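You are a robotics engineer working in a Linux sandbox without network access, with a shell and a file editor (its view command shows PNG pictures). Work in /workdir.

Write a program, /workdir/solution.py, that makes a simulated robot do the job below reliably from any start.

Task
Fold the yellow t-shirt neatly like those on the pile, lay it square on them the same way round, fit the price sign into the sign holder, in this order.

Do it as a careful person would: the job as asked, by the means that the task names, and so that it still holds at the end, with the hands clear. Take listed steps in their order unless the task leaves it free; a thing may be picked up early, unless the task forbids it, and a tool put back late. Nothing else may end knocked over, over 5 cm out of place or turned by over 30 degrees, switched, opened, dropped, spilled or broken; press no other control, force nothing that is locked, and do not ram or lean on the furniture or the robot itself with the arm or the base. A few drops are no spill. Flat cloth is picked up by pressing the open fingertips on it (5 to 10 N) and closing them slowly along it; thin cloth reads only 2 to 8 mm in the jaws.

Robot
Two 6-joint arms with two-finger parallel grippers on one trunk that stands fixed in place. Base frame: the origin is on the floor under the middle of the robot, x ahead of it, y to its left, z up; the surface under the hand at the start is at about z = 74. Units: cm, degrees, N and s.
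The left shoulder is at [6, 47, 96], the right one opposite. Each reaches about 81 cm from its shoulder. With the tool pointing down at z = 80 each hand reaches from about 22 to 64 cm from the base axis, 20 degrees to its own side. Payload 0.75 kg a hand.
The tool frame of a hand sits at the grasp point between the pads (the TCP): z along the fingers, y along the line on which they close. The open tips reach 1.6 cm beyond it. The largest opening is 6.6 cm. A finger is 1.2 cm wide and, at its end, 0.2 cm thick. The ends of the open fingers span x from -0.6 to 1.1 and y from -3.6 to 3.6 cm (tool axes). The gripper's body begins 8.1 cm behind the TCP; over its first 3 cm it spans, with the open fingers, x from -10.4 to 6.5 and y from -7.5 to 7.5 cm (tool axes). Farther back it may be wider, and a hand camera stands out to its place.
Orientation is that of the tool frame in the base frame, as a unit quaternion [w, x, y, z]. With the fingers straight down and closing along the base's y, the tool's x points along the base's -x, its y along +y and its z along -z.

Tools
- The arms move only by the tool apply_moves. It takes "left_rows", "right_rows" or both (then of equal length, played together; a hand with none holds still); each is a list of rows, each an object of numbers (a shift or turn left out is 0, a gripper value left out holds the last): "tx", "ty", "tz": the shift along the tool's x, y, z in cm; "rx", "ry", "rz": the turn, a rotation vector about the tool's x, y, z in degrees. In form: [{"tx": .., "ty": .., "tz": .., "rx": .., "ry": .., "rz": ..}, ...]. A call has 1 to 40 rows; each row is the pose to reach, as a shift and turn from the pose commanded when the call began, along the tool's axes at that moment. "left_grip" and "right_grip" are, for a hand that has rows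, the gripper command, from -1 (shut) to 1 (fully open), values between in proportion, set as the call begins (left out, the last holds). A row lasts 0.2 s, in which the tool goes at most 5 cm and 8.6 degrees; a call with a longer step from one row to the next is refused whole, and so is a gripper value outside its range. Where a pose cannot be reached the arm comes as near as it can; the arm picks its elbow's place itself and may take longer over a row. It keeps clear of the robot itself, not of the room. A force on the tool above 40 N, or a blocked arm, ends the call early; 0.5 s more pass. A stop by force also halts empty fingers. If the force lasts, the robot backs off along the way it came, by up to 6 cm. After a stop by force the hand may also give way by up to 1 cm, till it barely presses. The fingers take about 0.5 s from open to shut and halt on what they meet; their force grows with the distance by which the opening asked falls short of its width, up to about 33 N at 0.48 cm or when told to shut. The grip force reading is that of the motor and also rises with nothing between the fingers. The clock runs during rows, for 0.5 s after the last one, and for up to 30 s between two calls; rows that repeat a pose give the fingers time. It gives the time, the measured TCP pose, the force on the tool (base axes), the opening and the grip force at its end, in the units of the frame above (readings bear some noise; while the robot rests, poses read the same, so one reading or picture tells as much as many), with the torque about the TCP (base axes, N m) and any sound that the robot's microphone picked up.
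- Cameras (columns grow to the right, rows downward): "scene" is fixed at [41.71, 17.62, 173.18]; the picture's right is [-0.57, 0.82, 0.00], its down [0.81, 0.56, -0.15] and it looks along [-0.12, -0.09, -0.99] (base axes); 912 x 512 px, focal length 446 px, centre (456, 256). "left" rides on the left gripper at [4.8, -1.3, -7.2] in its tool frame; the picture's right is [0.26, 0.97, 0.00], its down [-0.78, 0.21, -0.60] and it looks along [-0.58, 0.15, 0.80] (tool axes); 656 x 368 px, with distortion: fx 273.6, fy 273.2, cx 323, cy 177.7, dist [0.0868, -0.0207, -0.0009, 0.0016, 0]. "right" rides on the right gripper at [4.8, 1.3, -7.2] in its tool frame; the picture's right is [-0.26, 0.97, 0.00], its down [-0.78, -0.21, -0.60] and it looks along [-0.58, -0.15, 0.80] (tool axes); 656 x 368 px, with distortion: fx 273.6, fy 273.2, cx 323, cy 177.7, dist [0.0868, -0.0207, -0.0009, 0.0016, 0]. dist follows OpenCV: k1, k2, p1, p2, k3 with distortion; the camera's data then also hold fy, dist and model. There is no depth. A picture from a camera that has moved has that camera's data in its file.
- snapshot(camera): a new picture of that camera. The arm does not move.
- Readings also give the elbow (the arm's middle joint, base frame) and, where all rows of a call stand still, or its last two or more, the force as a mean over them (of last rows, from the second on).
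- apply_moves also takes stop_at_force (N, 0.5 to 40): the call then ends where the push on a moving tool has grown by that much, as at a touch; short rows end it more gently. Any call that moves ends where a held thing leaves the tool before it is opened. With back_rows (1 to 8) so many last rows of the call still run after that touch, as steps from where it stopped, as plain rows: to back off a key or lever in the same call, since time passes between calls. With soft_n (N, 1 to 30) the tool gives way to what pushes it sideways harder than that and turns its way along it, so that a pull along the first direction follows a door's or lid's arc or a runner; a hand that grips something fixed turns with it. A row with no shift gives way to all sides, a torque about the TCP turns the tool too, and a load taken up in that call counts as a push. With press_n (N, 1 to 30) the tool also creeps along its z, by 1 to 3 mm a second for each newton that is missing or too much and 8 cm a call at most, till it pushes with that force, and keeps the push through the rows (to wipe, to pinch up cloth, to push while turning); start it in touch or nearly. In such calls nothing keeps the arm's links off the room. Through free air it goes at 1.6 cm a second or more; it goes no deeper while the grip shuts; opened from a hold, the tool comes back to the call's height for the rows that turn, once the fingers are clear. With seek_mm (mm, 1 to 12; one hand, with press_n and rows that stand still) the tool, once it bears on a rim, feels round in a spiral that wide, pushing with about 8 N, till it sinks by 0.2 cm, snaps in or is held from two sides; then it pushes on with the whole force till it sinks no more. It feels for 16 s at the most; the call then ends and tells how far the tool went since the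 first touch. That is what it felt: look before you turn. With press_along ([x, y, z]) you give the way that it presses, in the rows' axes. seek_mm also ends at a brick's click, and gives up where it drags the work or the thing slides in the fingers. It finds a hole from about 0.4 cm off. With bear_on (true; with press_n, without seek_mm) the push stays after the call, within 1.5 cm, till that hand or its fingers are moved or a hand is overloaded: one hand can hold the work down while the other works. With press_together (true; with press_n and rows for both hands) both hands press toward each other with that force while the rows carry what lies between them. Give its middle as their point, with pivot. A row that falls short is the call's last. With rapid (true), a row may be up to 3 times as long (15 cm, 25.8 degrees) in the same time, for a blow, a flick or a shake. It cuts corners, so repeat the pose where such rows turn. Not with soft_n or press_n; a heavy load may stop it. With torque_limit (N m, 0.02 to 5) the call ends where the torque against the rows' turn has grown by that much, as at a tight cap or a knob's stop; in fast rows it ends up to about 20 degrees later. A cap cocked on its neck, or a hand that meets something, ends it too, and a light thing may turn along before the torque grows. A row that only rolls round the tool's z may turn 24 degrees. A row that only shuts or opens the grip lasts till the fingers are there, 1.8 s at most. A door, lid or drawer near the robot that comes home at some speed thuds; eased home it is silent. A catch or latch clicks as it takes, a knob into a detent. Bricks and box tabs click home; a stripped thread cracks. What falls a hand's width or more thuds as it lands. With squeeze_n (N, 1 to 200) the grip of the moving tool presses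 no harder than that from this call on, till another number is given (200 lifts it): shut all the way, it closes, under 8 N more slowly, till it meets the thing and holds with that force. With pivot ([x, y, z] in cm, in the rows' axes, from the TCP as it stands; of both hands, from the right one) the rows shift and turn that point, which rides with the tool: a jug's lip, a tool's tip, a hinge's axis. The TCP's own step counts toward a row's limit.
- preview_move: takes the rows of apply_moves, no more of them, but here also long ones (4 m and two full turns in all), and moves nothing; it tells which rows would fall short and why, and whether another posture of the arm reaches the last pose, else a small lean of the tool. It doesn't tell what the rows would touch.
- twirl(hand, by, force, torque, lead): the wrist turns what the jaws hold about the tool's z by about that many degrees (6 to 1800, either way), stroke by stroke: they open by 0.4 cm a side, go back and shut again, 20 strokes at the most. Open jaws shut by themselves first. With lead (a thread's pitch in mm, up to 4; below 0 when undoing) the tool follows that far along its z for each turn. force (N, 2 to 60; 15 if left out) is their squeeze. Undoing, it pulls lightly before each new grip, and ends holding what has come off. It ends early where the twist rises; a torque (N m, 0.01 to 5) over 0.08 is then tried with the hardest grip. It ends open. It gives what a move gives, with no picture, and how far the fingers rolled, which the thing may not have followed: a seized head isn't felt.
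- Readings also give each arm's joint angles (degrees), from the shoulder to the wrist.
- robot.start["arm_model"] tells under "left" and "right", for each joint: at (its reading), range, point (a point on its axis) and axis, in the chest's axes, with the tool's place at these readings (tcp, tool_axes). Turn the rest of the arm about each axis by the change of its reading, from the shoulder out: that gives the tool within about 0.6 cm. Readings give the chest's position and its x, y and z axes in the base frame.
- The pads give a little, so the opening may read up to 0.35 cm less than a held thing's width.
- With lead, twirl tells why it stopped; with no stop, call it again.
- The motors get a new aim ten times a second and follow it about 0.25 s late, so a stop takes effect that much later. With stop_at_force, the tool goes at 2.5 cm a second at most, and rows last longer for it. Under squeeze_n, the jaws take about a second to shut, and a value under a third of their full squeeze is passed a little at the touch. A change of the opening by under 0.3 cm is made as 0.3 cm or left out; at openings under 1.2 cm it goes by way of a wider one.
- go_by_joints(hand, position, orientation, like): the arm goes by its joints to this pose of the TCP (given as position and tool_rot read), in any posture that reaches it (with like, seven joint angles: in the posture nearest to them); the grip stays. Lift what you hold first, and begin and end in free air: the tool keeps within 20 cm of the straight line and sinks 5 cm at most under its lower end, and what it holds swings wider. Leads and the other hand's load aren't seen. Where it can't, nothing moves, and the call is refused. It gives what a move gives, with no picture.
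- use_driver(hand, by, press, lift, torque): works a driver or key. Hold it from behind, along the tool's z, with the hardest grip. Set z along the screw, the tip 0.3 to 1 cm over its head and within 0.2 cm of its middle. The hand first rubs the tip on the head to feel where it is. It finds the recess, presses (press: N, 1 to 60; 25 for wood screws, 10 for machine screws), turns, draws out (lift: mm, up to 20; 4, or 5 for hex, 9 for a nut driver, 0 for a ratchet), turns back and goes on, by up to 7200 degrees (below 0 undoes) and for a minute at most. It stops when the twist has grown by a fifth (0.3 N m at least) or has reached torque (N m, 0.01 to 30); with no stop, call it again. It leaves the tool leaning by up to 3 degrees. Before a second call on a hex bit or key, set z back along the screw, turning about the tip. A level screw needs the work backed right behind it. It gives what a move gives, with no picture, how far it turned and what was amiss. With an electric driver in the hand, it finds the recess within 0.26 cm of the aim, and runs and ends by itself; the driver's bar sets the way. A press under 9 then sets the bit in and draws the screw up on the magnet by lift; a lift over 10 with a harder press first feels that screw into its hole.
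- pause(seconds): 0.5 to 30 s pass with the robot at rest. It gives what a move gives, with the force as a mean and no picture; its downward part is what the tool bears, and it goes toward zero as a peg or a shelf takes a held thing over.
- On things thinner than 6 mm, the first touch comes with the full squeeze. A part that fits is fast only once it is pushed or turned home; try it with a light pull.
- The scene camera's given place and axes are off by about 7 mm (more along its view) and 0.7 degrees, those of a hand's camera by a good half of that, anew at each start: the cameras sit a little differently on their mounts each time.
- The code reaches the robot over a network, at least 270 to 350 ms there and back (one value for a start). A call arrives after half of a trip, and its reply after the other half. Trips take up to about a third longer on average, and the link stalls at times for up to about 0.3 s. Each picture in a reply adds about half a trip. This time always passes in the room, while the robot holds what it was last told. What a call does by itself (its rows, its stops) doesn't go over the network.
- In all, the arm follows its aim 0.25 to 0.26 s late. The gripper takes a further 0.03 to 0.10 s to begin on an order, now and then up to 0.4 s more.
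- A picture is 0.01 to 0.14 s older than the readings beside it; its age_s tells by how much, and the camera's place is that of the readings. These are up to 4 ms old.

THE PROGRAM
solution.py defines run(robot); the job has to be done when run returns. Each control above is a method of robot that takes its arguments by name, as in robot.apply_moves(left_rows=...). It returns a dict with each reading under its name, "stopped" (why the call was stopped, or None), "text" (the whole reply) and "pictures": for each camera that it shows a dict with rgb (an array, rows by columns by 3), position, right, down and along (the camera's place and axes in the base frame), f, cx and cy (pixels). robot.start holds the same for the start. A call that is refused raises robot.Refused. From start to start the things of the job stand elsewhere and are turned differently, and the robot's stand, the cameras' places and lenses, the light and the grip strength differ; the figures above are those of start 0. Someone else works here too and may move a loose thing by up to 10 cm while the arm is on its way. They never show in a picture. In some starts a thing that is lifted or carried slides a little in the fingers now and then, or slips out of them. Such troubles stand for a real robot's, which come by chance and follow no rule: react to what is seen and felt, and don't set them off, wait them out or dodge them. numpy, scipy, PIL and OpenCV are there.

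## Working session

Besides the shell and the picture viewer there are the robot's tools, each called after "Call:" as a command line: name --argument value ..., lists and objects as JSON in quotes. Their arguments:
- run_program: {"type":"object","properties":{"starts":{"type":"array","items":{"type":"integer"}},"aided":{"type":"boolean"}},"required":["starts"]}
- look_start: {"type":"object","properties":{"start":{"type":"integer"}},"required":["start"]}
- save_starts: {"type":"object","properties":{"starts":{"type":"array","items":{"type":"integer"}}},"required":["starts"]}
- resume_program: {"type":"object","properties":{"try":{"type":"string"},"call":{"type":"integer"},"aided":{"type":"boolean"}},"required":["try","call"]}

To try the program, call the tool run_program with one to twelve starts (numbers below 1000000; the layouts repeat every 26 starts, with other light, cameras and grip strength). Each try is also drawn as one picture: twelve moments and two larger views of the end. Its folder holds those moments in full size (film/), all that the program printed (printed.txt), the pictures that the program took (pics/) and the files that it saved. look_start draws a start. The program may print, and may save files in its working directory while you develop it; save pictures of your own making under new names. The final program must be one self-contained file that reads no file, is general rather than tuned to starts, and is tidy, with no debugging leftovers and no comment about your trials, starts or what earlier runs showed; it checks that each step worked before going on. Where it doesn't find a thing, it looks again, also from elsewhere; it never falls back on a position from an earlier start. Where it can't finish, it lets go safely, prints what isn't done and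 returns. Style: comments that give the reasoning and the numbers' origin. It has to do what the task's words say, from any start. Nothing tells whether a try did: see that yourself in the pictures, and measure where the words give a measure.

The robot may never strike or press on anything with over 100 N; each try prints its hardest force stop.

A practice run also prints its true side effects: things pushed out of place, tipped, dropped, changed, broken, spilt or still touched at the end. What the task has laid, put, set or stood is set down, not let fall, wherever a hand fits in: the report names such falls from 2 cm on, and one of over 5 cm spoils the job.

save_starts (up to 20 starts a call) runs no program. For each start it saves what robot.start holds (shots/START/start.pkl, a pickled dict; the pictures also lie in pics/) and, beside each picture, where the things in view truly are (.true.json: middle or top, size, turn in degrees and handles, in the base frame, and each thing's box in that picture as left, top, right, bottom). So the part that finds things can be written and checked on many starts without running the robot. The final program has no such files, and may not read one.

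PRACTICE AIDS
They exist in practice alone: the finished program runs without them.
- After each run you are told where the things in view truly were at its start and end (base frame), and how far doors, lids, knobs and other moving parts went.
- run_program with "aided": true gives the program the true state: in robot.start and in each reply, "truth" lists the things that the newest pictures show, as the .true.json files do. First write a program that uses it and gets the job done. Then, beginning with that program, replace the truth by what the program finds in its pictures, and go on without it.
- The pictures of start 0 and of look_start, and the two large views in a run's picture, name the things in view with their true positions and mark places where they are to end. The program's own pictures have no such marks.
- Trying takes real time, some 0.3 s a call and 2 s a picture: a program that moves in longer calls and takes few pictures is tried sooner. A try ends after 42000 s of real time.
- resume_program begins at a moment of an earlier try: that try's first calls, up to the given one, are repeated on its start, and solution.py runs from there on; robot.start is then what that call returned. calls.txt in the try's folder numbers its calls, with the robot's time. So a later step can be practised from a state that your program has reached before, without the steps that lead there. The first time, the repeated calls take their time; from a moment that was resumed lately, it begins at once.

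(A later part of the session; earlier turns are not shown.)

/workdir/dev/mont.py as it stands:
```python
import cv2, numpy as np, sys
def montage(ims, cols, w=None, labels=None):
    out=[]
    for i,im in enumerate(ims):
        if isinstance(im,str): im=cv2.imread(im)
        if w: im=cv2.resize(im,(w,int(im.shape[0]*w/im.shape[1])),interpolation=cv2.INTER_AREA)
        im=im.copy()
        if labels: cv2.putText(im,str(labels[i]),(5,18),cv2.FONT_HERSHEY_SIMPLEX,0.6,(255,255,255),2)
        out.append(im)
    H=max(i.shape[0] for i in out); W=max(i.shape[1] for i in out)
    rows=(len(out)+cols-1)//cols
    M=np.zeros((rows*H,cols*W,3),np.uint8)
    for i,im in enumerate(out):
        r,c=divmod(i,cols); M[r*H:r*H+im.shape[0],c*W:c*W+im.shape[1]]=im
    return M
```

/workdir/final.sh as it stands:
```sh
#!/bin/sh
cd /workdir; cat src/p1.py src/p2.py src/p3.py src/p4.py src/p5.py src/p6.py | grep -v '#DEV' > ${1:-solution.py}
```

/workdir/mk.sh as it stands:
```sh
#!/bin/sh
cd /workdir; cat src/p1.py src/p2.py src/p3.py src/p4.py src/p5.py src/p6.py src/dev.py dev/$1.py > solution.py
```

```bash
cd /workdir && ./mk.sh e31; rm -f /tmp/mock/log.txt; timeout 500 python3 dev/mock.py 19 2>&1 | tail -8; grep -c . /tmp/mock/log.txt; grep -n "Traceback" -A12 /tmp/mock/log.txt | head -30; ./final.sh; python3 dev/lint.py solution.py; wc -l solution.py; cat dev/mock.py | head -80
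```

```text
Not done: folding the t-shirt onto the pile; the shirt does not lie neatly folded and square on the pile.
Not done: fitting the price sign; the sign does not go into the slot.
19 ok 625.0 []
495
unused top set() unused methods set()
longest 143 lines 1929
1929 solution.py
"""kinematic dry run of solution.py: catches code errors and over-long rows"""
import sys,os,json,pickle,runpy,copy,numpy as np
from scipy.spatial.transform import Rotation as Rot
class Refused(Exception): pass
class Mock:
    Refused=Refused
    def __init__(s,n):
        s.start=pickle.load(open(f'/workdir/shots/{n}/start.pkl','rb')); T={}
        for c in ('scene','left','right'):
            for t in json.load(open(f'/workdir/shots/{n}/pics/000_{c}.true.json'))['things']: T[(t['name'],str(t.get('centre')))]=t
        import glob; sys.path.insert(0,'/workdir/dev'); from tops import load
        for d in sorted(glob.glob(f'/workdir/runs/0[2-9][0-9]_start{n}')):
            F=sorted(glob.glob(d+'/pics/*_scene.png'))
            if int(d.split('/')[-1][:3]) in (23,24,25,26) and len(F)>1: s.start['pictures']['scene']=load(F[1])
        s.start['truth']=list(T.values()); s.st={k:v for k,v in s.start.items() if k not in('pictures','arm_model')}; s.st['text']=''
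    def apply_moves(s,**k):
        st=s.st=dict(s.st); f=3 if k.get('rapid') else 1; L=set()
        for h in('left','right'):
            if h+'_rows' not in k: continue
            rows=k[h+'_rows']; assert 1<=len(rows)<=40; L.add(len(rows))
            q=st[h+'_tool_rot']; R=Rot.from_quat([*q[1:],q[0]]); t0=np.zeros(3); r0=Rot.identity()
            for r in rows:
                t=np.array([r.get(a,0) for a in('tx','ty','tz')]); rr=Rot.from_rotvec([r.get(a,0) for a in('rx','ry','rz')],degrees=True)
                assert np.linalg.norm(t-t0)<=5*f+1e-3,('step',h,t-t0); assert np.degrees((r0.inv()*rr).magnitude())<=8.6*f+1e-3,('turn',h,np.degrees((r0.inv()*rr).magnitude()))
                t0,r0=t,rr
            st[h+'_position']=np.round(np.array(st[h+'_position'])+R.apply(t0),2).tolist(); q=(R*r0).as_quat(); st[h+'_tool_rot']=[q[3],*q[:3]]
            if h+'_grip' in k: assert -1<=k[h+'_grip']<=1; st[h+'_opening']=round(max(1.0,(k[h+'_grip']+1)*3.3),2); st[h+'_grip_force']=20*(k[h+'_grip']<-.99)
        assert len(L)==1; st['clock']=round(st['clock']+L.pop()*.2+.9,1)
        return dict(st,pictures={})
    def snapshot(s,camera): return dict(s.st,pictures={camera:s.start['pictures'][camera]})
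    def go_by_joints(s,hand,position,orientation,like):
        s.st=dict(s.st); s.st[hand+'_position']=position; s.st[hand+'_tool_rot']=orientation; return dict(s.st,pictures={})
    def pause(s,seconds): return dict(s.st,pictures={})
def patch(G):
    Job,Place,fp=G['Job'],G['Place'],G['find_pile']
    G['find_flat']=lambda v,g:g; G['find_doubled']=lambda v,g:g
    G['find_pile']=lambda v,near=None: near or fp(v); G['Likeness'].find=lambda s,v,near: near; G['fit_closely']=lambda v,p,*l:(p,l[0])
    sh,fs=Job.slide_heap,Job.find_shirt
    def slide(s,m,sp,goal):
        cloth=s.find_shirt(); sh(s,m,sp,goal); r,l=sp['right'],sp['left']; s.fake=goal+Rot.from_euler('z',-100-G['heading_of'](r-l),degrees=True).apply(cloth-r)
    def find(s):
        if hasattr(s,'fake'): s.look_again(); return s.fake
        s.look_again(); return G['loose_cloth'](s.last_view,s.home)
    Job.slide_heap,Job.find_shirt=slide,find; Job.calibrate=lambda s:None; Job.disturbed=lambda s:False
if __name__=='__main__':
    os.makedirs('/tmp/mock',exist_ok=True); os.chdir('/tmp/mock')
    for n in sys.argv[1:]:
        m=Mock(int(n)); G={}; exec(compile(open('/workdir/solution.py').read(),'solution.py','exec'),G); patch(G); G['run'](m)
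        print(n,'ok',m.st['clock'],[l.strip() for l in open('log.txt') if 'REACH' in l or 'Error' in l or 'GAP' in l] if os.path.exists('log.txt') else '')
```

```bash
cd /workdir && ls shots | tr '\n' ' '; ./mk.sh e31; rm -f /tmp/mock/log.txt; timeout 500 python3 dev/mock.py 39 2>&1 | tail -4; grep -E "slide_heap|HEAP|Traceback" /tmp/mock/log.txt | cut -c1-120 | head; ./final.sh; cp solution.py keep/solution_049.py; cp -r src /tmp/src_049
```

```text
0 1 10 11 12 13 14 15 157 158 16 17 172 173 18 181 19 2 20 21 22 23 24 25 26 27 28 29 3 30 31 32 33 34 35 36 37 38 39 4 40 41 42 43 44 45 5 6 7 8 9 Not done: folding the t-shirt onto the pile; the shirt does not lie neatly folded and square on the pile.
Not done: fitting the price sign; the sign does not go into the slot.
39 ok 679.8 ['REACH 155 right -0.4', 'REACH 156 right -0.4', 'REACH 157 right -0.4', 'REACH 158 right -0.3']
HEAP 175.44 [64.98 27.14  0.  ] [67.74 21.06  0.  ] [54.28 30.27  0.  ] -9.0 11.1 [47. 13.  0.]
[50 slide_heap t=61.8 w=29] l [65.  27.1 76.6] e[-0.  0.  0.] F[-1  0  0] o6.6 g0 q[91  0 86 31] 
[51 slide_heap t=62.9 w=29] l [65.  27.1 76.6] e[-0.  0.  0.] F[-1  0  0] o1.0 g20 q[91  0 86 31] 
[52 slide_heap t=65.0 w=29] l [53.8 30.6 77.5] e[0. 0. 0.] F[-1  0  0] o1.0 g20 q[91  0 86 31] 
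[53 slide_heap t=66.9 w=29] l [51.4 18.  77.5] e[0. 0. 0.] F[-1  0  0] o1.0 g20 q[91  0 86 31] 
[54 slide_heap t=68.0 w=29] l [51.4 18.  77.5] e[0. 0. 0.] F[-1  0  0] o4.3 g0 q[91  0 86 31] 
[55 slide_heap t=69.7 w=29] l [51.4 18.  91.5] e[0. 0. 0.] F[-1  0  0] o4.3 g0 q[91  0 86 31] 
HEAP 175.44 [51.4  18.02  0.  ] [50.07 12.33  0.  ] [50.05 29.14  0.  ] -5.25 0.63 [47. 13.  0.]
[63 slide_heap t=80.7 w=30] l [51.4 18.  76.6] e[-0. -0.  0.] F[-1  0  0] o6.6 g0 q[91  0 86 31] 
[64 slide_heap t=81.8 w=30] l [51.4 18.  76.6] e[-0. -0.  0.] F[-1  0  0] o1.0 g20 q[91  0 86 31] 
```

Call:
run_program --starts '[298,299,300,301,302,303,304,305,306,307,308,310]'

```text
start 298: the program ran to its end; ended at 411 s after 224 calls; force stops 0; side effects: none; picture: runs/049_start298/film.png
truly, at the start (base frame, cm): yellow t-shirt middle [57.2, 28.2, 77.2], its own corners (two of the hem, then the upper outer ends) [[49.0, 27.2, 74.2], [56.0, 28.6, 74.2], [61.4, 17.6, 74.1], [51.9, 35.9, 74.1]], the middle of its top edge [64.8, 25.3, 74.5], 19% lying open; price sign middle [41.8, -18.9, 76.5], turned -71.0 degrees; sign holder top [33.5, -9.0, 74.6], turned -90.0 degrees; folded yellow t-shirt middle [62.5, -2.7, 77.1], turned -68.0 degrees; folded yellow t-shirt middle [62.2, -2.5, 75.0], turned -70.0 degrees; lacquer tin middle [41.0, -36.0, 77.1], turned 0.0 degrees; lacquer tin middle [42.0, -46.0, 77.1], turned 0.0 degrees
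truly, at the end (base frame, cm): yellow t-shirt middle [59.4, -3.6, 79.6], its own corners (two of the hem, then the upper outer ends) [[67.3, 0.4, 78.3], [68.4, -2.8, 78.4], [61.8, 1.5, 79.8], [60.9, -3.8, 78.7]], the middle of its top edge [71.1, -2.7, 78.6], 28% lying open; price sign middle [33.4, -8.9, 77.1], turned -90.0 degrees; sign holder top [33.5, -9.0, 74.6], turned -90.0 degrees; lacquer tin middle [40.5, -56.0, 77.1], turned 0.0 degrees; striped napkin middle [45.9, 61.3, 76.5], its own corners [[38.0, 62.8, 74.1], [42.0, 55.0, 74.2], [41.5, 52.3, 74.1], [56.0, 65.6, 75.0]], 19% lying open; lacquer tin middle [42.0, -46.0, 77.1], turned 0.0 degrees
Done: the t-shirt lies folded on the pile, and the price sign is in its holder.

start 299: the program ran to its end; ended at 420 s after 230 calls; force stops 0; side effects: none; picture: runs/049_start299/film.png
truly, at the start (base frame, cm): yellow t-shirt middle [61.2, 29.7, 77.2], its own corners (two of the hem, then the upper outer ends) [[52.8, 30.2, 74.2], [60.0, 30.4, 74.2], [63.5, 18.6, 74.1], [57.3, 38.2, 74.1]], the middle of its top edge [68.2, 25.6, 74.5], 19% lying open; price sign middle [45.5, -14.4, 76.5], turned -102.0 degrees; sign holder top [38.5, -4.0, 74.6], turned -90.0 degrees; folded yellow t-shirt middle [59.1, 3.4, 77.1], turned -116.0 degrees; folded yellow t-shirt middle [59.0, 4.3, 75.0], turned -119.0 degrees; lacquer tin middle [46.0, -31.0, 77.1], turned 0.0 degrees; lacquer tin middle [47.0, -41.0, 77.1], turned 0.0 degrees
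truly, at the end (base frame, cm): yellow t-shirt middle [61.5, 4.6, 79.4], its own corners (two of the hem, then the upper outer ends) [[71.8, 3.1, 78.3], [68.2, -3.4, 78.4], [65.0, 7.1, 79.1], [62.6, 1.2, 78.5]], the middle of its top edge [71.1, 0.3, 78.9], 28% lying open; price sign middle [38.6, -3.9, 77.1], turned -90.0 degrees; lacquer tin middle [45.5, -51.0, 77.1], turned 0.0 degrees; striped napkin middle [50.9, 66.3, 76.5], its own corners [[43.0, 67.8, 74.1], [47.0, 60.0, 74.2], [46.5, 57.3, 74.1], [61.0, 70.6, 75.0]], 19% lying open; lacquer tin middle [47.0, -41.0, 77.1], turned 0.0 degrees
Done: the t-shirt lies folded on the pile, and the price sign is in its holder.

start 300: the program ran to its end; ended at 371 s after 197 calls; force stops 0; side effects: none; picture: runs/049_start300/film.png
truly, at the start (base frame, cm): yellow t-shirt middle [52.5, 30.1, 77.2], its own corners (two of the hem, then the upper outer ends) [[44.3, 31.9, 74.2], [51.4, 30.9, 74.2], [53.0, 18.7, 74.1], [50.0, 39.1, 74.1]], the middle of its top edge [58.7, 24.8, 74.5], 19% lying open; price sign middle [39.0, -18.4, 76.5], turned -115.0 degrees; sign holder top [38.5, -4.0, 74.6], turned -90.0 degrees; folded yellow t-shirt middle [59.0, -2.6, 77.1], turned -99.0 degrees; folded yellow t-shirt middle [58.8, -2.8, 75.0], turned -101.0 degrees; lacquer tin middle [46.0, -31.0, 77.1], turned 0.0 degrees
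truly, at the end (base frame, cm): yellow t-shirt middle [57.8, -0.8, 79.4], its own corners (two of the hem, then the upper outer ends) [[68.2, -1.0, 78.3], [66.0, -7.3, 79.6], [59.3, 4.3, 79.0], [58.7, -3.3, 78.8]], the middle of its top edge [67.9, -2.7, 79.0], 26% lying open; price sign middle [38.4, -4.1, 77.1], turned -90.0 degrees; sign holder top [38.5, -4.0, 74.6], turned -90.0 degrees; lacquer tin middle [45.5, -51.0, 77.1], turned 0.0 degrees; striped napkin middle [50.9, 66.3, 76.5], its own corners [[43.0, 67.8, 74.1], [47.0, 60.0, 74.2], [46.5, 57.3, 74.1], [61.0, 70.6, 75.0]], 19% lying open; lacquer tin middle [47.0, -41.0, 77.1], turned 0.0 degrees
Done: the t-shirt lies folded on the pile, and the price sign is in its holder.

start 301: the program ran to its end; ended at 472 s after 244 calls; force stops 0; side effects: none; picture: runs/049_start301/film.png
truly, at the start (base frame, cm): yellow t-shirt middle [53.2, 30.0, 77.2], its own corners (two of the hem, then the upper outer ends) [[45.1, 32.1, 74.2], [52.2, 30.9, 74.2], [53.3, 18.6, 74.1], [51.0, 39.1, 74.1]], the middle of its top edge [59.2, 24.6, 74.5], 19% lying open; price sign middle [52.0, -11.2, 76.5], turned -58.0 degrees; sign holder top [38.5, 1.0, 74.6], turned -90.0 degrees; lacquer tin middle [45.5, -46.0, 77.1], turned 0.0 degrees; lacquer tin middle [47.0, -36.0, 77.1], turned 0.0 degrees; lacquer tin middle [46.0, -26.0, 77.1], turned 0.0 degrees
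truly, at the end (base frame, cm): yellow t-shirt middle [66.4, 6.9, 79.5], its own corners (two of the hem, then the upper outer ends) [[76.6, 7.1, 78.3], [74.0, -0.9, 78.4], [67.8, 10.0, 79.2], [68.3, 4.3, 79.1]], the middle of its top edge [76.7, 4.2, 78.9], 28% lying open; price sign middle [38.6, 1.0, 77.1], turned -91.0 degrees; sign holder top [38.5, 1.0, 74.6], turned -90.0 degrees; lacquer tin middle [45.5, -46.0, 77.1], turned 0.0 degrees; striped napkin middle [50.9, 71.3, 76.5], its own corners [[43.0, 72.8, 74.1], [47.0, 65.0, 74.2], [46.5, 62.3, 74.1], [61.0, 75.6, 75.0]], 19% lying open
Done: the t-shirt lies folded on the pile, and the price sign is in its holder.

start 302: the program ran to its end; ended at 369 s after 197 calls; force stops 0; side effects: none; picture: runs/049_start302/film.png
truly, at the start (base frame, cm): yellow t-shirt middle [57.1, 33.7, 77.2], its own corners (two of the hem, then the upper outer ends) [[49.6, 30.0, 74.2], [55.8, 33.7, 74.2], [64.6, 25.2, 74.1], [49.5, 39.1, 74.1]], the middle of its top edge [65.2, 33.5, 74.5], 19% lying open; price sign middle [32.4, -7.5, 76.5], turned -120.0 degrees; sign holder top [33.5, 1.0, 74.6], turned -90.0 degrees; folded yellow t-shirt middle [56.0, -2.8, 77.1], turned -91.0 degrees; lacquer tin middle [41.0, -26.0, 77.1], turned 0.0 degrees; folded yellow t-shirt middle [55.9, -2.7, 75.0], turned -94.0 degrees; lacquer tin middle [42.0, -36.0, 77.1], turned 0.0 degrees; striped napkin middle [45.9, 71.3, 76.5], its own corners [[38.1, 72.8, 74.1], [42.1, 65.0, 74.2], [41.5, 62.2, 74.1], [56.1, 75.6, 75.0]], 19% lying open
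truly, at the end (base frame, cm): yellow t-shirt middle [50.5, -1.9, 78.4], its own corners (two of the hem, then the upper outer ends) [[44.6, -4.5, 74.2], [40.3, 2.4, 74.1], [56.7, 3.8, 79.0], [57.0, -6.2, 78.3]], the middle of its top edge [65.8, -3.0, 78.3], 32% lying open; price sign middle [33.4, 1.1, 77.1], turned -91.0 degrees; sign holder top [33.5, 1.0, 74.6], turned -90.0 degrees; lacquer tin middle [40.5, -46.0, 77.1], turned 0.0 degrees; striped napkin middle [45.9, 71.3, 76.5], its own corners [[38.1, 72.8, 74.1], [42.1, 65.0, 74.2], [41.5, 62.2, 74.1], [56.1, 75.6, 75.0]], 19% lying open; lacquer tin middle [42.0, -36.0, 77.1], turned 0.0 degrees
Not done: folding the t-shirt onto the pile; the shirt does not lie neatly folded and square on the pile.

start 303: the program ran to its end; ended at 435 s after 235 calls; force stops 0; side effects: none; picture: runs/049_start303/film.png
truly, at the start (base frame, cm): yellow t-shirt middle [64.7, 35.2, 77.2], its own corners (two of the hem, then the upper outer ends) [[57.7, 30.7, 74.2], [63.3, 35.1, 74.2], [73.1, 27.6, 74.1], [56.5, 39.8, 74.1]], the middle of its top edge [72.8, 36.0, 74.5], 19% lying open; price sign middle [47.5, -8.2, 76.5], turned -71.0 degrees; sign holder top [43.5, -4.0, 74.6], turned -90.0 degrees; lacquer tin middle [51.0, -31.0, 77.1], turned 0.0 degrees
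truly, at the end (base frame, cm): yellow t-shirt middle [64.4, -2.7, 79.4], its own corners (two of the hem, then the upper outer ends) [[76.2, 1.3, 78.3], [73.6, -7.9, 78.3], [67.2, 1.2, 79.1], [67.7, -5.4, 78.7]], the middle of its top edge [74.4, -5.6, 78.9], 28% lying open; price sign middle [43.4, -4.0, 77.1], turned -90.0 degrees; sign holder top [43.5, -4.0, 74.6], turned -90.0 degrees; lacquer tin middle [50.5, -51.0, 77.1], turned 0.0 degrees; striped napkin middle [55.9, 66.3, 76.5], its own corners [[48.1, 67.8, 74.1], [52.1, 60.0, 74.2], [51.5, 57.2, 74.1], [66.1, 70.6, 75.0]], 19% lying open; lacquer tin middle [52.0, -41.0, 77.1], turned 0.0 degrees
Done: the t-shirt lies folded on the pile, and the price sign is in its holder.

start 304: the program ran to its end; ended at 484 s after 254 calls; force stops 0; side effects: none; picture: runs/049_start304/film.png
truly, at the start (base frame, cm): yellow t-shirt middle [56.0, 39.6, 77.2], its own corners (two of the hem, then the upper outer ends) [[47.8, 38.0, 74.2], [54.7, 40.0, 74.2], [61.0, 29.4, 74.1], [50.0, 46.9, 74.1]], the middle of its top edge [63.8, 37.3, 74.5], 19% lying open; price sign middle [50.3, -12.3, 76.5], turned -67.0 degrees; sign holder top [43.5, 1.0, 74.6], turned -90.0 degrees; lacquer tin middle [51.0, -26.0, 77.1], turned 0.0 degrees
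truly, at the end (base frame, cm): yellow t-shirt middle [69.2, 6.7, 79.2], its own corners (two of the hem, then the upper outer ends) [[81.8, 10.4, 74.2], [77.0, 2.6, 78.3], [70.6, 9.9, 78.8], [72.3, 3.7, 78.2]], the middle of its top edge [78.2, 2.9, 78.9], 30% lying open; price sign middle [43.6, 1.0, 77.1], turned -90.0 degrees; sign holder top [43.5, 1.0, 74.6], turned -90.0 degrees; lacquer tin middle [50.5, -46.0, 77.1], turned 0.0 degrees; striped napkin middle [55.9, 71.3, 76.5], its own corners [[48.1, 72.8, 74.1], [52.1, 65.0, 74.2], [51.5, 62.2, 74.1], [66.1, 75.6, 75.0]], 19% lying open
Done: the t-shirt lies folded on the pile, and the price sign is in its holder.

start 305: the program ran to its end; ended at 394 s after 221 calls; force stops 1, the hardest at 57 N; side effects: none; picture: runs/049_start305/film.png
truly, at the start (base frame, cm): yellow t-shirt middle [60.5, 17.1, 77.2], its own corners (two of the hem, then the upper outer ends) [[52.3, 16.2, 74.2], [59.3, 17.6, 74.2], [64.7, 6.5, 74.1], [55.3, 24.9, 74.1]], the middle of its top edge [68.1, 14.2, 74.5], 19% lying open; price sign middle [34.6, -15.6, 76.5], turned -66.0 degrees; sign holder top [38.5, -14.0, 74.6], turned -90.0 degrees; folded yellow t-shirt middle [57.4, -16.0, 77.1], turned -83.0 degrees; folded yellow t-shirt middle [57.5, -15.3, 75.0], turned -86.0 degrees; lacquer tin middle [46.0, -41.0, 77.1], turned 0.0 degrees
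truly, at the end (base frame, cm): yellow t-shirt middle [51.9, -13.1, 79.2], its own corners (two of the hem, then the upper outer ends) [[49.5, -19.1, 78.3], [39.0, -0.6, 74.9], [60.3, -9.9, 78.7], [59.4, -21.1, 78.2]], the middle of its top edge [65.7, -14.6, 78.3], 30% lying open; price sign middle [38.6, -13.9, 77.1], turned -91.0 degrees; sign holder top [38.5, -14.0, 74.6], turned -90.0 degrees; lacquer tin middle [45.5, -61.0, 77.1], turned 0.0 degrees; lacquer tin middle [47.0, -51.0, 77.1], turned 0.0 degrees; striped napkin middle [50.9, 56.3, 76.5], its own corners [[43.1, 57.8, 74.1], [47.0, 50.0, 74.2], [46.5, 47.2, 74.1], [61.1, 60.6, 75.0]], 19% lying open; lacquer tin middle [46.0, -41.0, 77.1], turned 0.0 degrees
Not done: folding the t-shirt onto the pile; the shirt does not lie neatly folded and square on the pile.

start 306: the program ran to its end; ended at 355 s after 194 calls; force stops 0; side effects: none; picture: runs/049_start306/film.png
truly, at the start (base frame, cm): yellow t-shirt middle [58.6, 23.7, 77.2], its own corners (two of the hem, then the upper outer ends) [[50.3, 24.7, 74.2], [57.5, 24.4, 74.2], [60.2, 12.4, 74.1], [55.3, 32.4, 74.1]], the middle of its top edge [65.3, 19.0, 74.5], 20% lying open; price sign middle [40.7, -16.9, 76.5], turned -94.0 degrees; sign holder top [33.5, -9.0, 74.6], turned -90.0 degrees; lacquer tin middle [41.0, -36.0, 77.1], turned 0.0 degrees; folded yellow t-shirt middle [64.8, -2.3, 77.1], turned -73.0 degrees; folded yellow t-shirt middle [64.6, -1.6, 75.0], turned -76.0 degrees; cinnamon tin middle [65.0, 50.0, 76.3], turned -90.0 degrees; striped napkin middle [45.9, 61.3, 76.5], its own corners [[38.0, 62.8, 74.1], [42.0, 55.0, 74.2], [41.5, 52.3, 74.1], [56.0, 65.6, 75.0]], 19%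 lying open; lacquer tin middle [42.0, -46.0, 77.1], turned 0.0 degrees
truly, at the end (base frame, cm): yellow t-shirt middle [62.2, -4.4, 79.5], its own corners (two of the hem, then the upper outer ends) [[71.3, -1.5, 78.3], [74.5, -10.3, 78.3], [64.3, 0.8, 79.3], [62.5, -7.0, 78.3]], the middle of its top edge [72.3, -2.7, 79.0], 27% lying open; price sign middle [33.4, -8.9, 77.1], turned -90.0 degrees; sign holder top [33.5, -9.0, 74.6], turned -90.0 degrees; lacquer tin middle [40.5, -56.0, 77.1], turned 0.0 degrees; striped napkin middle [45.9, 61.3, 76.5], its own corners [[38.0, 62.8, 74.1], [42.0, 55.0, 74.2], [41.5, 52.3, 74.1], [56.0, 65.6, 75.0]], 19% lying open; lacquer tin middle [42.0, -46.0, 77.1], turned 0.0 degrees; lacquer tin middle [41.0, -36.0, 77.1], turned 0.0 degrees
Done: the t-shirt lies folded on the pile, and the price sign is in its holder.

start 307: the program ran to its end; ended at 350 s after 194 calls; force stops 1, the hardest at 40 N; side effects: none; picture: runs/049_start307/film.png
truly, at the start (base frame, cm): yellow t-shirt middle [54.9, 35.2, 77.2], its own corners (two of the hem, then the upper outer ends) [[46.8, 33.4, 74.2], [53.6, 35.5, 74.2], [60.1, 25.0, 74.1], [49.0, 42.3, 74.1]], the middle of its top edge [62.8, 32.9, 74.5], 19% lying open; price sign middle [38.9, -13.4, 76.5], turned -66.0 degrees; sign holder top [38.5, -4.0, 74.6], turned -90.0 degrees; folded yellow t-shirt middle [57.0, -1.8, 77.1], turned -102.0 degrees; folded yellow t-shirt middle [56.9, -1.8, 75.0], turned -105.0 degrees; lacquer tin middle [46.0, -31.0, 77.1], turned 0.0 degrees; lacquer tin middle [47.0, -41.0, 77.1], turned 0.0 degrees
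truly, at the end (base frame, cm): yellow t-shirt middle [58.1, 1.2, 79.5], its own corners (two of the hem, then the upper outer ends) [[66.7, 1.8, 78.3], [66.9, -3.5, 78.3], [62.5, 5.0, 79.3], [59.4, -0.4, 78.6]], the middle of its top edge [69.3, -2.5, 78.5], 28% lying open; price sign middle [38.4, -4.1, 77.1], turned -90.0 degrees; sign holder top [38.5, -4.0, 74.6], turned -90.0 degrees; lacquer tin middle [45.5, -51.0, 77.1], turned 0.0 degrees; striped napkin middle [50.9, 66.3, 76.5], its own corners [[43.0, 67.8, 74.1], [47.0, 60.0, 74.2], [46.5, 57.3, 74.1], [61.0, 70.6, 75.0]], 19% lying open; lacquer tin middle [47.0, -41.0, 77.1], turned 0.0 degrees
Done: the t-shirt lies folded on the pile, and the price sign is in its holder.

start 308: the program ran to its end; ended at 335 s after 181 calls; force stops 0; side effects: none; picture: runs/049_start308/film.png
truly, at the start (base frame, cm): yellow t-shirt middle [62.4, 34.2, 77.2], its own corners (two of the hem, then the upper outer ends) [[54.2, 35.8, 74.2], [61.3, 35.0, 74.2], [63.1, 22.8, 74.1], [59.7, 43.2, 74.1]], the middle of its top edge [68.7, 29.1, 74.5], 19% lying open; price sign middle [34.7, -16.5, 76.5], turned -102.0 degrees; sign holder top [38.5, -4.0, 74.6], turned -90.0 degrees; lacquer tin middle [46.0, -31.0, 77.1], turned 0.0 degrees; folded yellow t-shirt middle [60.7, -5.4, 77.1], turned -97.0 degrees; folded yellow t-shirt middle [60.5, -5.7, 75.0], turned -100.0 degrees; lacquer tin middle [47.0, -41.0, 77.1], turned 0.0 degrees
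truly, at the end (base frame, cm): yellow t-shirt middle [57.0, -4.5, 79.4], its own corners (two of the hem, then the upper outer ends) [[67.4, -2.9, 78.3], [67.5, -10.9, 78.3], [58.3, 0.1, 79.0], [59.2, -6.7, 79.3]], the middle of its top edge [67.0, -6.9, 78.8], 27% lying open; price sign middle [38.4, -4.1, 77.1], turned -90.0 degrees; sign holder top [38.5, -4.0, 74.6], turned -90.0 degrees; lacquer tin middle [45.5, -51.0, 77.1], turned 0.0 degrees; striped napkin middle [50.9, 66.3, 76.5], its own corners [[43.0, 67.8, 74.1], [47.0, 60.0, 74.2], [46.5, 57.3, 74.1], [61.0, 70.6, 75.0]], 19% lying open; lacquer tin middle [47.0, -41.0, 77.1], turned 0.0 degrees
Done: the t-shirt lies folded on the pile, and the price sign is in its holder.

start 310: the program ran to its end; ended at 464 s after 252 calls; force stops 0; side effects: none; picture: runs/049_start310/film.png
truly, at the start (base frame, cm): yellow t-shirt middle [50.4, 37.1, 77.2], its own corners (two of the hem, then the upper outer ends) [[42.1, 37.0, 74.2], [49.2, 37.7, 74.2], [53.4, 26.1, 74.1], [46.0, 45.3, 74.1]], the middle of its top edge [57.7, 33.3, 74.5], 19% lying open; price sign middle [44.4, -10.8, 76.5], turned -124.0 degrees; sign holder top [33.5, 1.0, 74.6], turned -90.0 degrees; folded yellow t-shirt middle [55.8, 6.0, 77.1], turned -88.0 degrees; lacquer tin middle [41.0, -26.0, 77.1], turned 0.0 degrees; folded yellow t-shirt middle [55.7, 6.4, 75.0], turned -90.0 degrees; lacquer tin middle [42.0, -36.0, 77.1], turned 0.0 degrees
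truly, at the end (base frame, cm): yellow t-shirt middle [53.4, 4.8, 79.6], its own corners (two of the hem, then the upper outer ends) [[59.8, 4.9, 78.9], [63.0, 3.0, 78.3], [55.7, 9.4, 79.6], [56.4, 2.2, 78.2]], the middle of its top edge [65.7, 4.2, 78.5], 28% lying open; price sign middle [33.5, 0.9, 77.1], turned -92.0 degrees; lacquer tin middle [40.5, -46.0, 77.1], turned 0.0 degrees; striped napkin middle [45.9, 71.3, 76.5], its own corners [[38.1, 72.8, 74.1], [42.1, 65.0, 74.2], [41.5, 62.2, 74.1], [56.1, 75.6, 75.0]], 19% lying open; lacquer tin middle [42.0, -36.0, 77.1], turned 0.0 degrees
Done: the t-shirt lies folded on the pile, and the price sign is in its holder.
```

```bash
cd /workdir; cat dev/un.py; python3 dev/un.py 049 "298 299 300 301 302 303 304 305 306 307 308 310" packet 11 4
```

```text
"""un.py run "starts" what(flat,doubled,packet,end) [scale] [cols]: pictures of an unaided run in the pile's frame."""
import sys,glob,re,json,pickle,os,numpy as np,cv2; sys.path.insert(0,'/workdir/dev')
from mont import montage
from pk import *
def V(f):
    p=load(f); v=View(p); v.rgb=p['rgb']; return v
def stages(d):
    if os.path.exists(d+'/un.pkl'): return pickle.load(open(d+'/un.pkl','rb'))
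    fs=sorted(glob.glob(d+'/pics/*_scene.png')); num=[int(f.split('/')[-1][:3]) for f in fs]
    rights=[int(f.split('/')[-1][:3]) for f in glob.glob(d+'/pics/*_right.png')]
    gaps=[i for i in range(1,len(fs)) if num[i]-num[i-1]>=20 and not any(num[i-1]<r<num[i] for r in rights)]
    out={'end':fs[-1]}
    if gaps:
        g=gaps[0]; P=None
        for k in (g-2,g-3,g-1):
            P=find_pile(V(fs[k]))
            if P: break
        out.update(pile=(P.origin,P.heading),bare=fs[k],flat=fs[g])
        if len(gaps)>1: out['doubled']=fs[gaps[1]]
        if len(gaps)>2: out['packet']=fs[gaps[-1]]
    pickle.dump(out,open(d+'/un.pkl','wb')); return out
if __name__=='__main__':
    run=sys.argv[1]; s=float(sys.argv[4]) if len(sys.argv)>4 else 11; L=[]
    for n in sys.argv[2].split():
        S=stages(f'/workdir/runs/{run}_start{n}')
        for w in sys.argv[3].split(','):
            if w not in S or 'pile' not in S: continue
            P=Place(*S['pile']); v=V(S[w])
            if w=='flat': im=rect(v,Place(P(3,22),P.heading),74.5,s/2,(36,36))
            else: im=rect(v,P,77.5 if w=='bare' else 79.8,s,(16,23 if w=='doubled' else 16))
            L.append((im,n))
    cv2.imwrite('/workdir/view/a.jpg',montage([a for a,_ in L],int(sys.argv[5]) if len(sys.argv)>5 else 6,None,[b for _,b in L]))
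```

View /workdir/view/a.jpg

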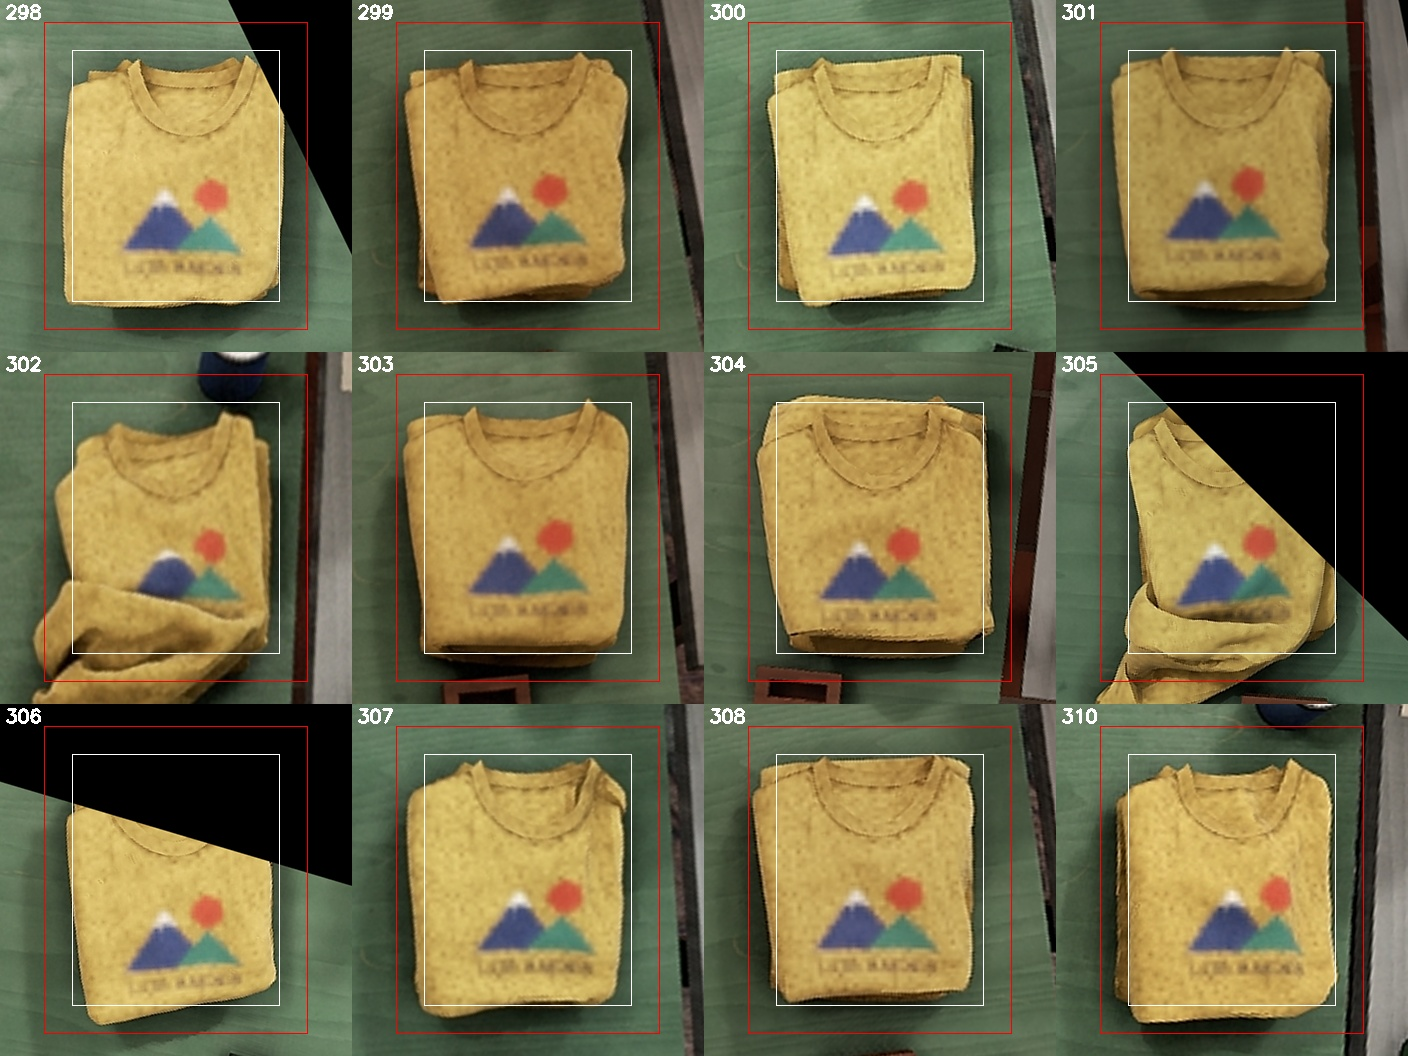

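```bash
cd /workdir && python3 dev/un.py 049 "298 299 300 301 302 303 304 305 306 307 308 310" doubled 10 4; cat dev/hh.py; sed -n 100,103p runs/049_start302/calls.txt | cut -c1-400
```

```text
"""hh.py run "starts": pictures between doubled and packet in the pile frame"""
import sys; sys.path.insert(0,'/workdir/dev')
from un import *
L=[]
for n in sys.argv[2].split():
    d=f'/workdir/runs/{sys.argv[1]}_start{n}'; S=stages(d); P=Place(*S['pile']); fs=sorted(glob.glob(d+'/pics/*_scene.png'))
    i,j=fs.index(S['doubled']),fs.index(S['packet'])
    for f in [fs[i]]+fs[i+2:j]: L.append((rect(V(f),P,77,8,(20,28)),n+' '+f.split('/')[-1][:3]))
cv2.imwrite('/workdir/view/a.jpg',montage([a for a,_ in L],4,None,[b for _,b in L]))
100 210.1 s apply_moves
101 212.1 s apply_moves
102 213.9 s apply_moves
103 215.6 s apply_moves
```

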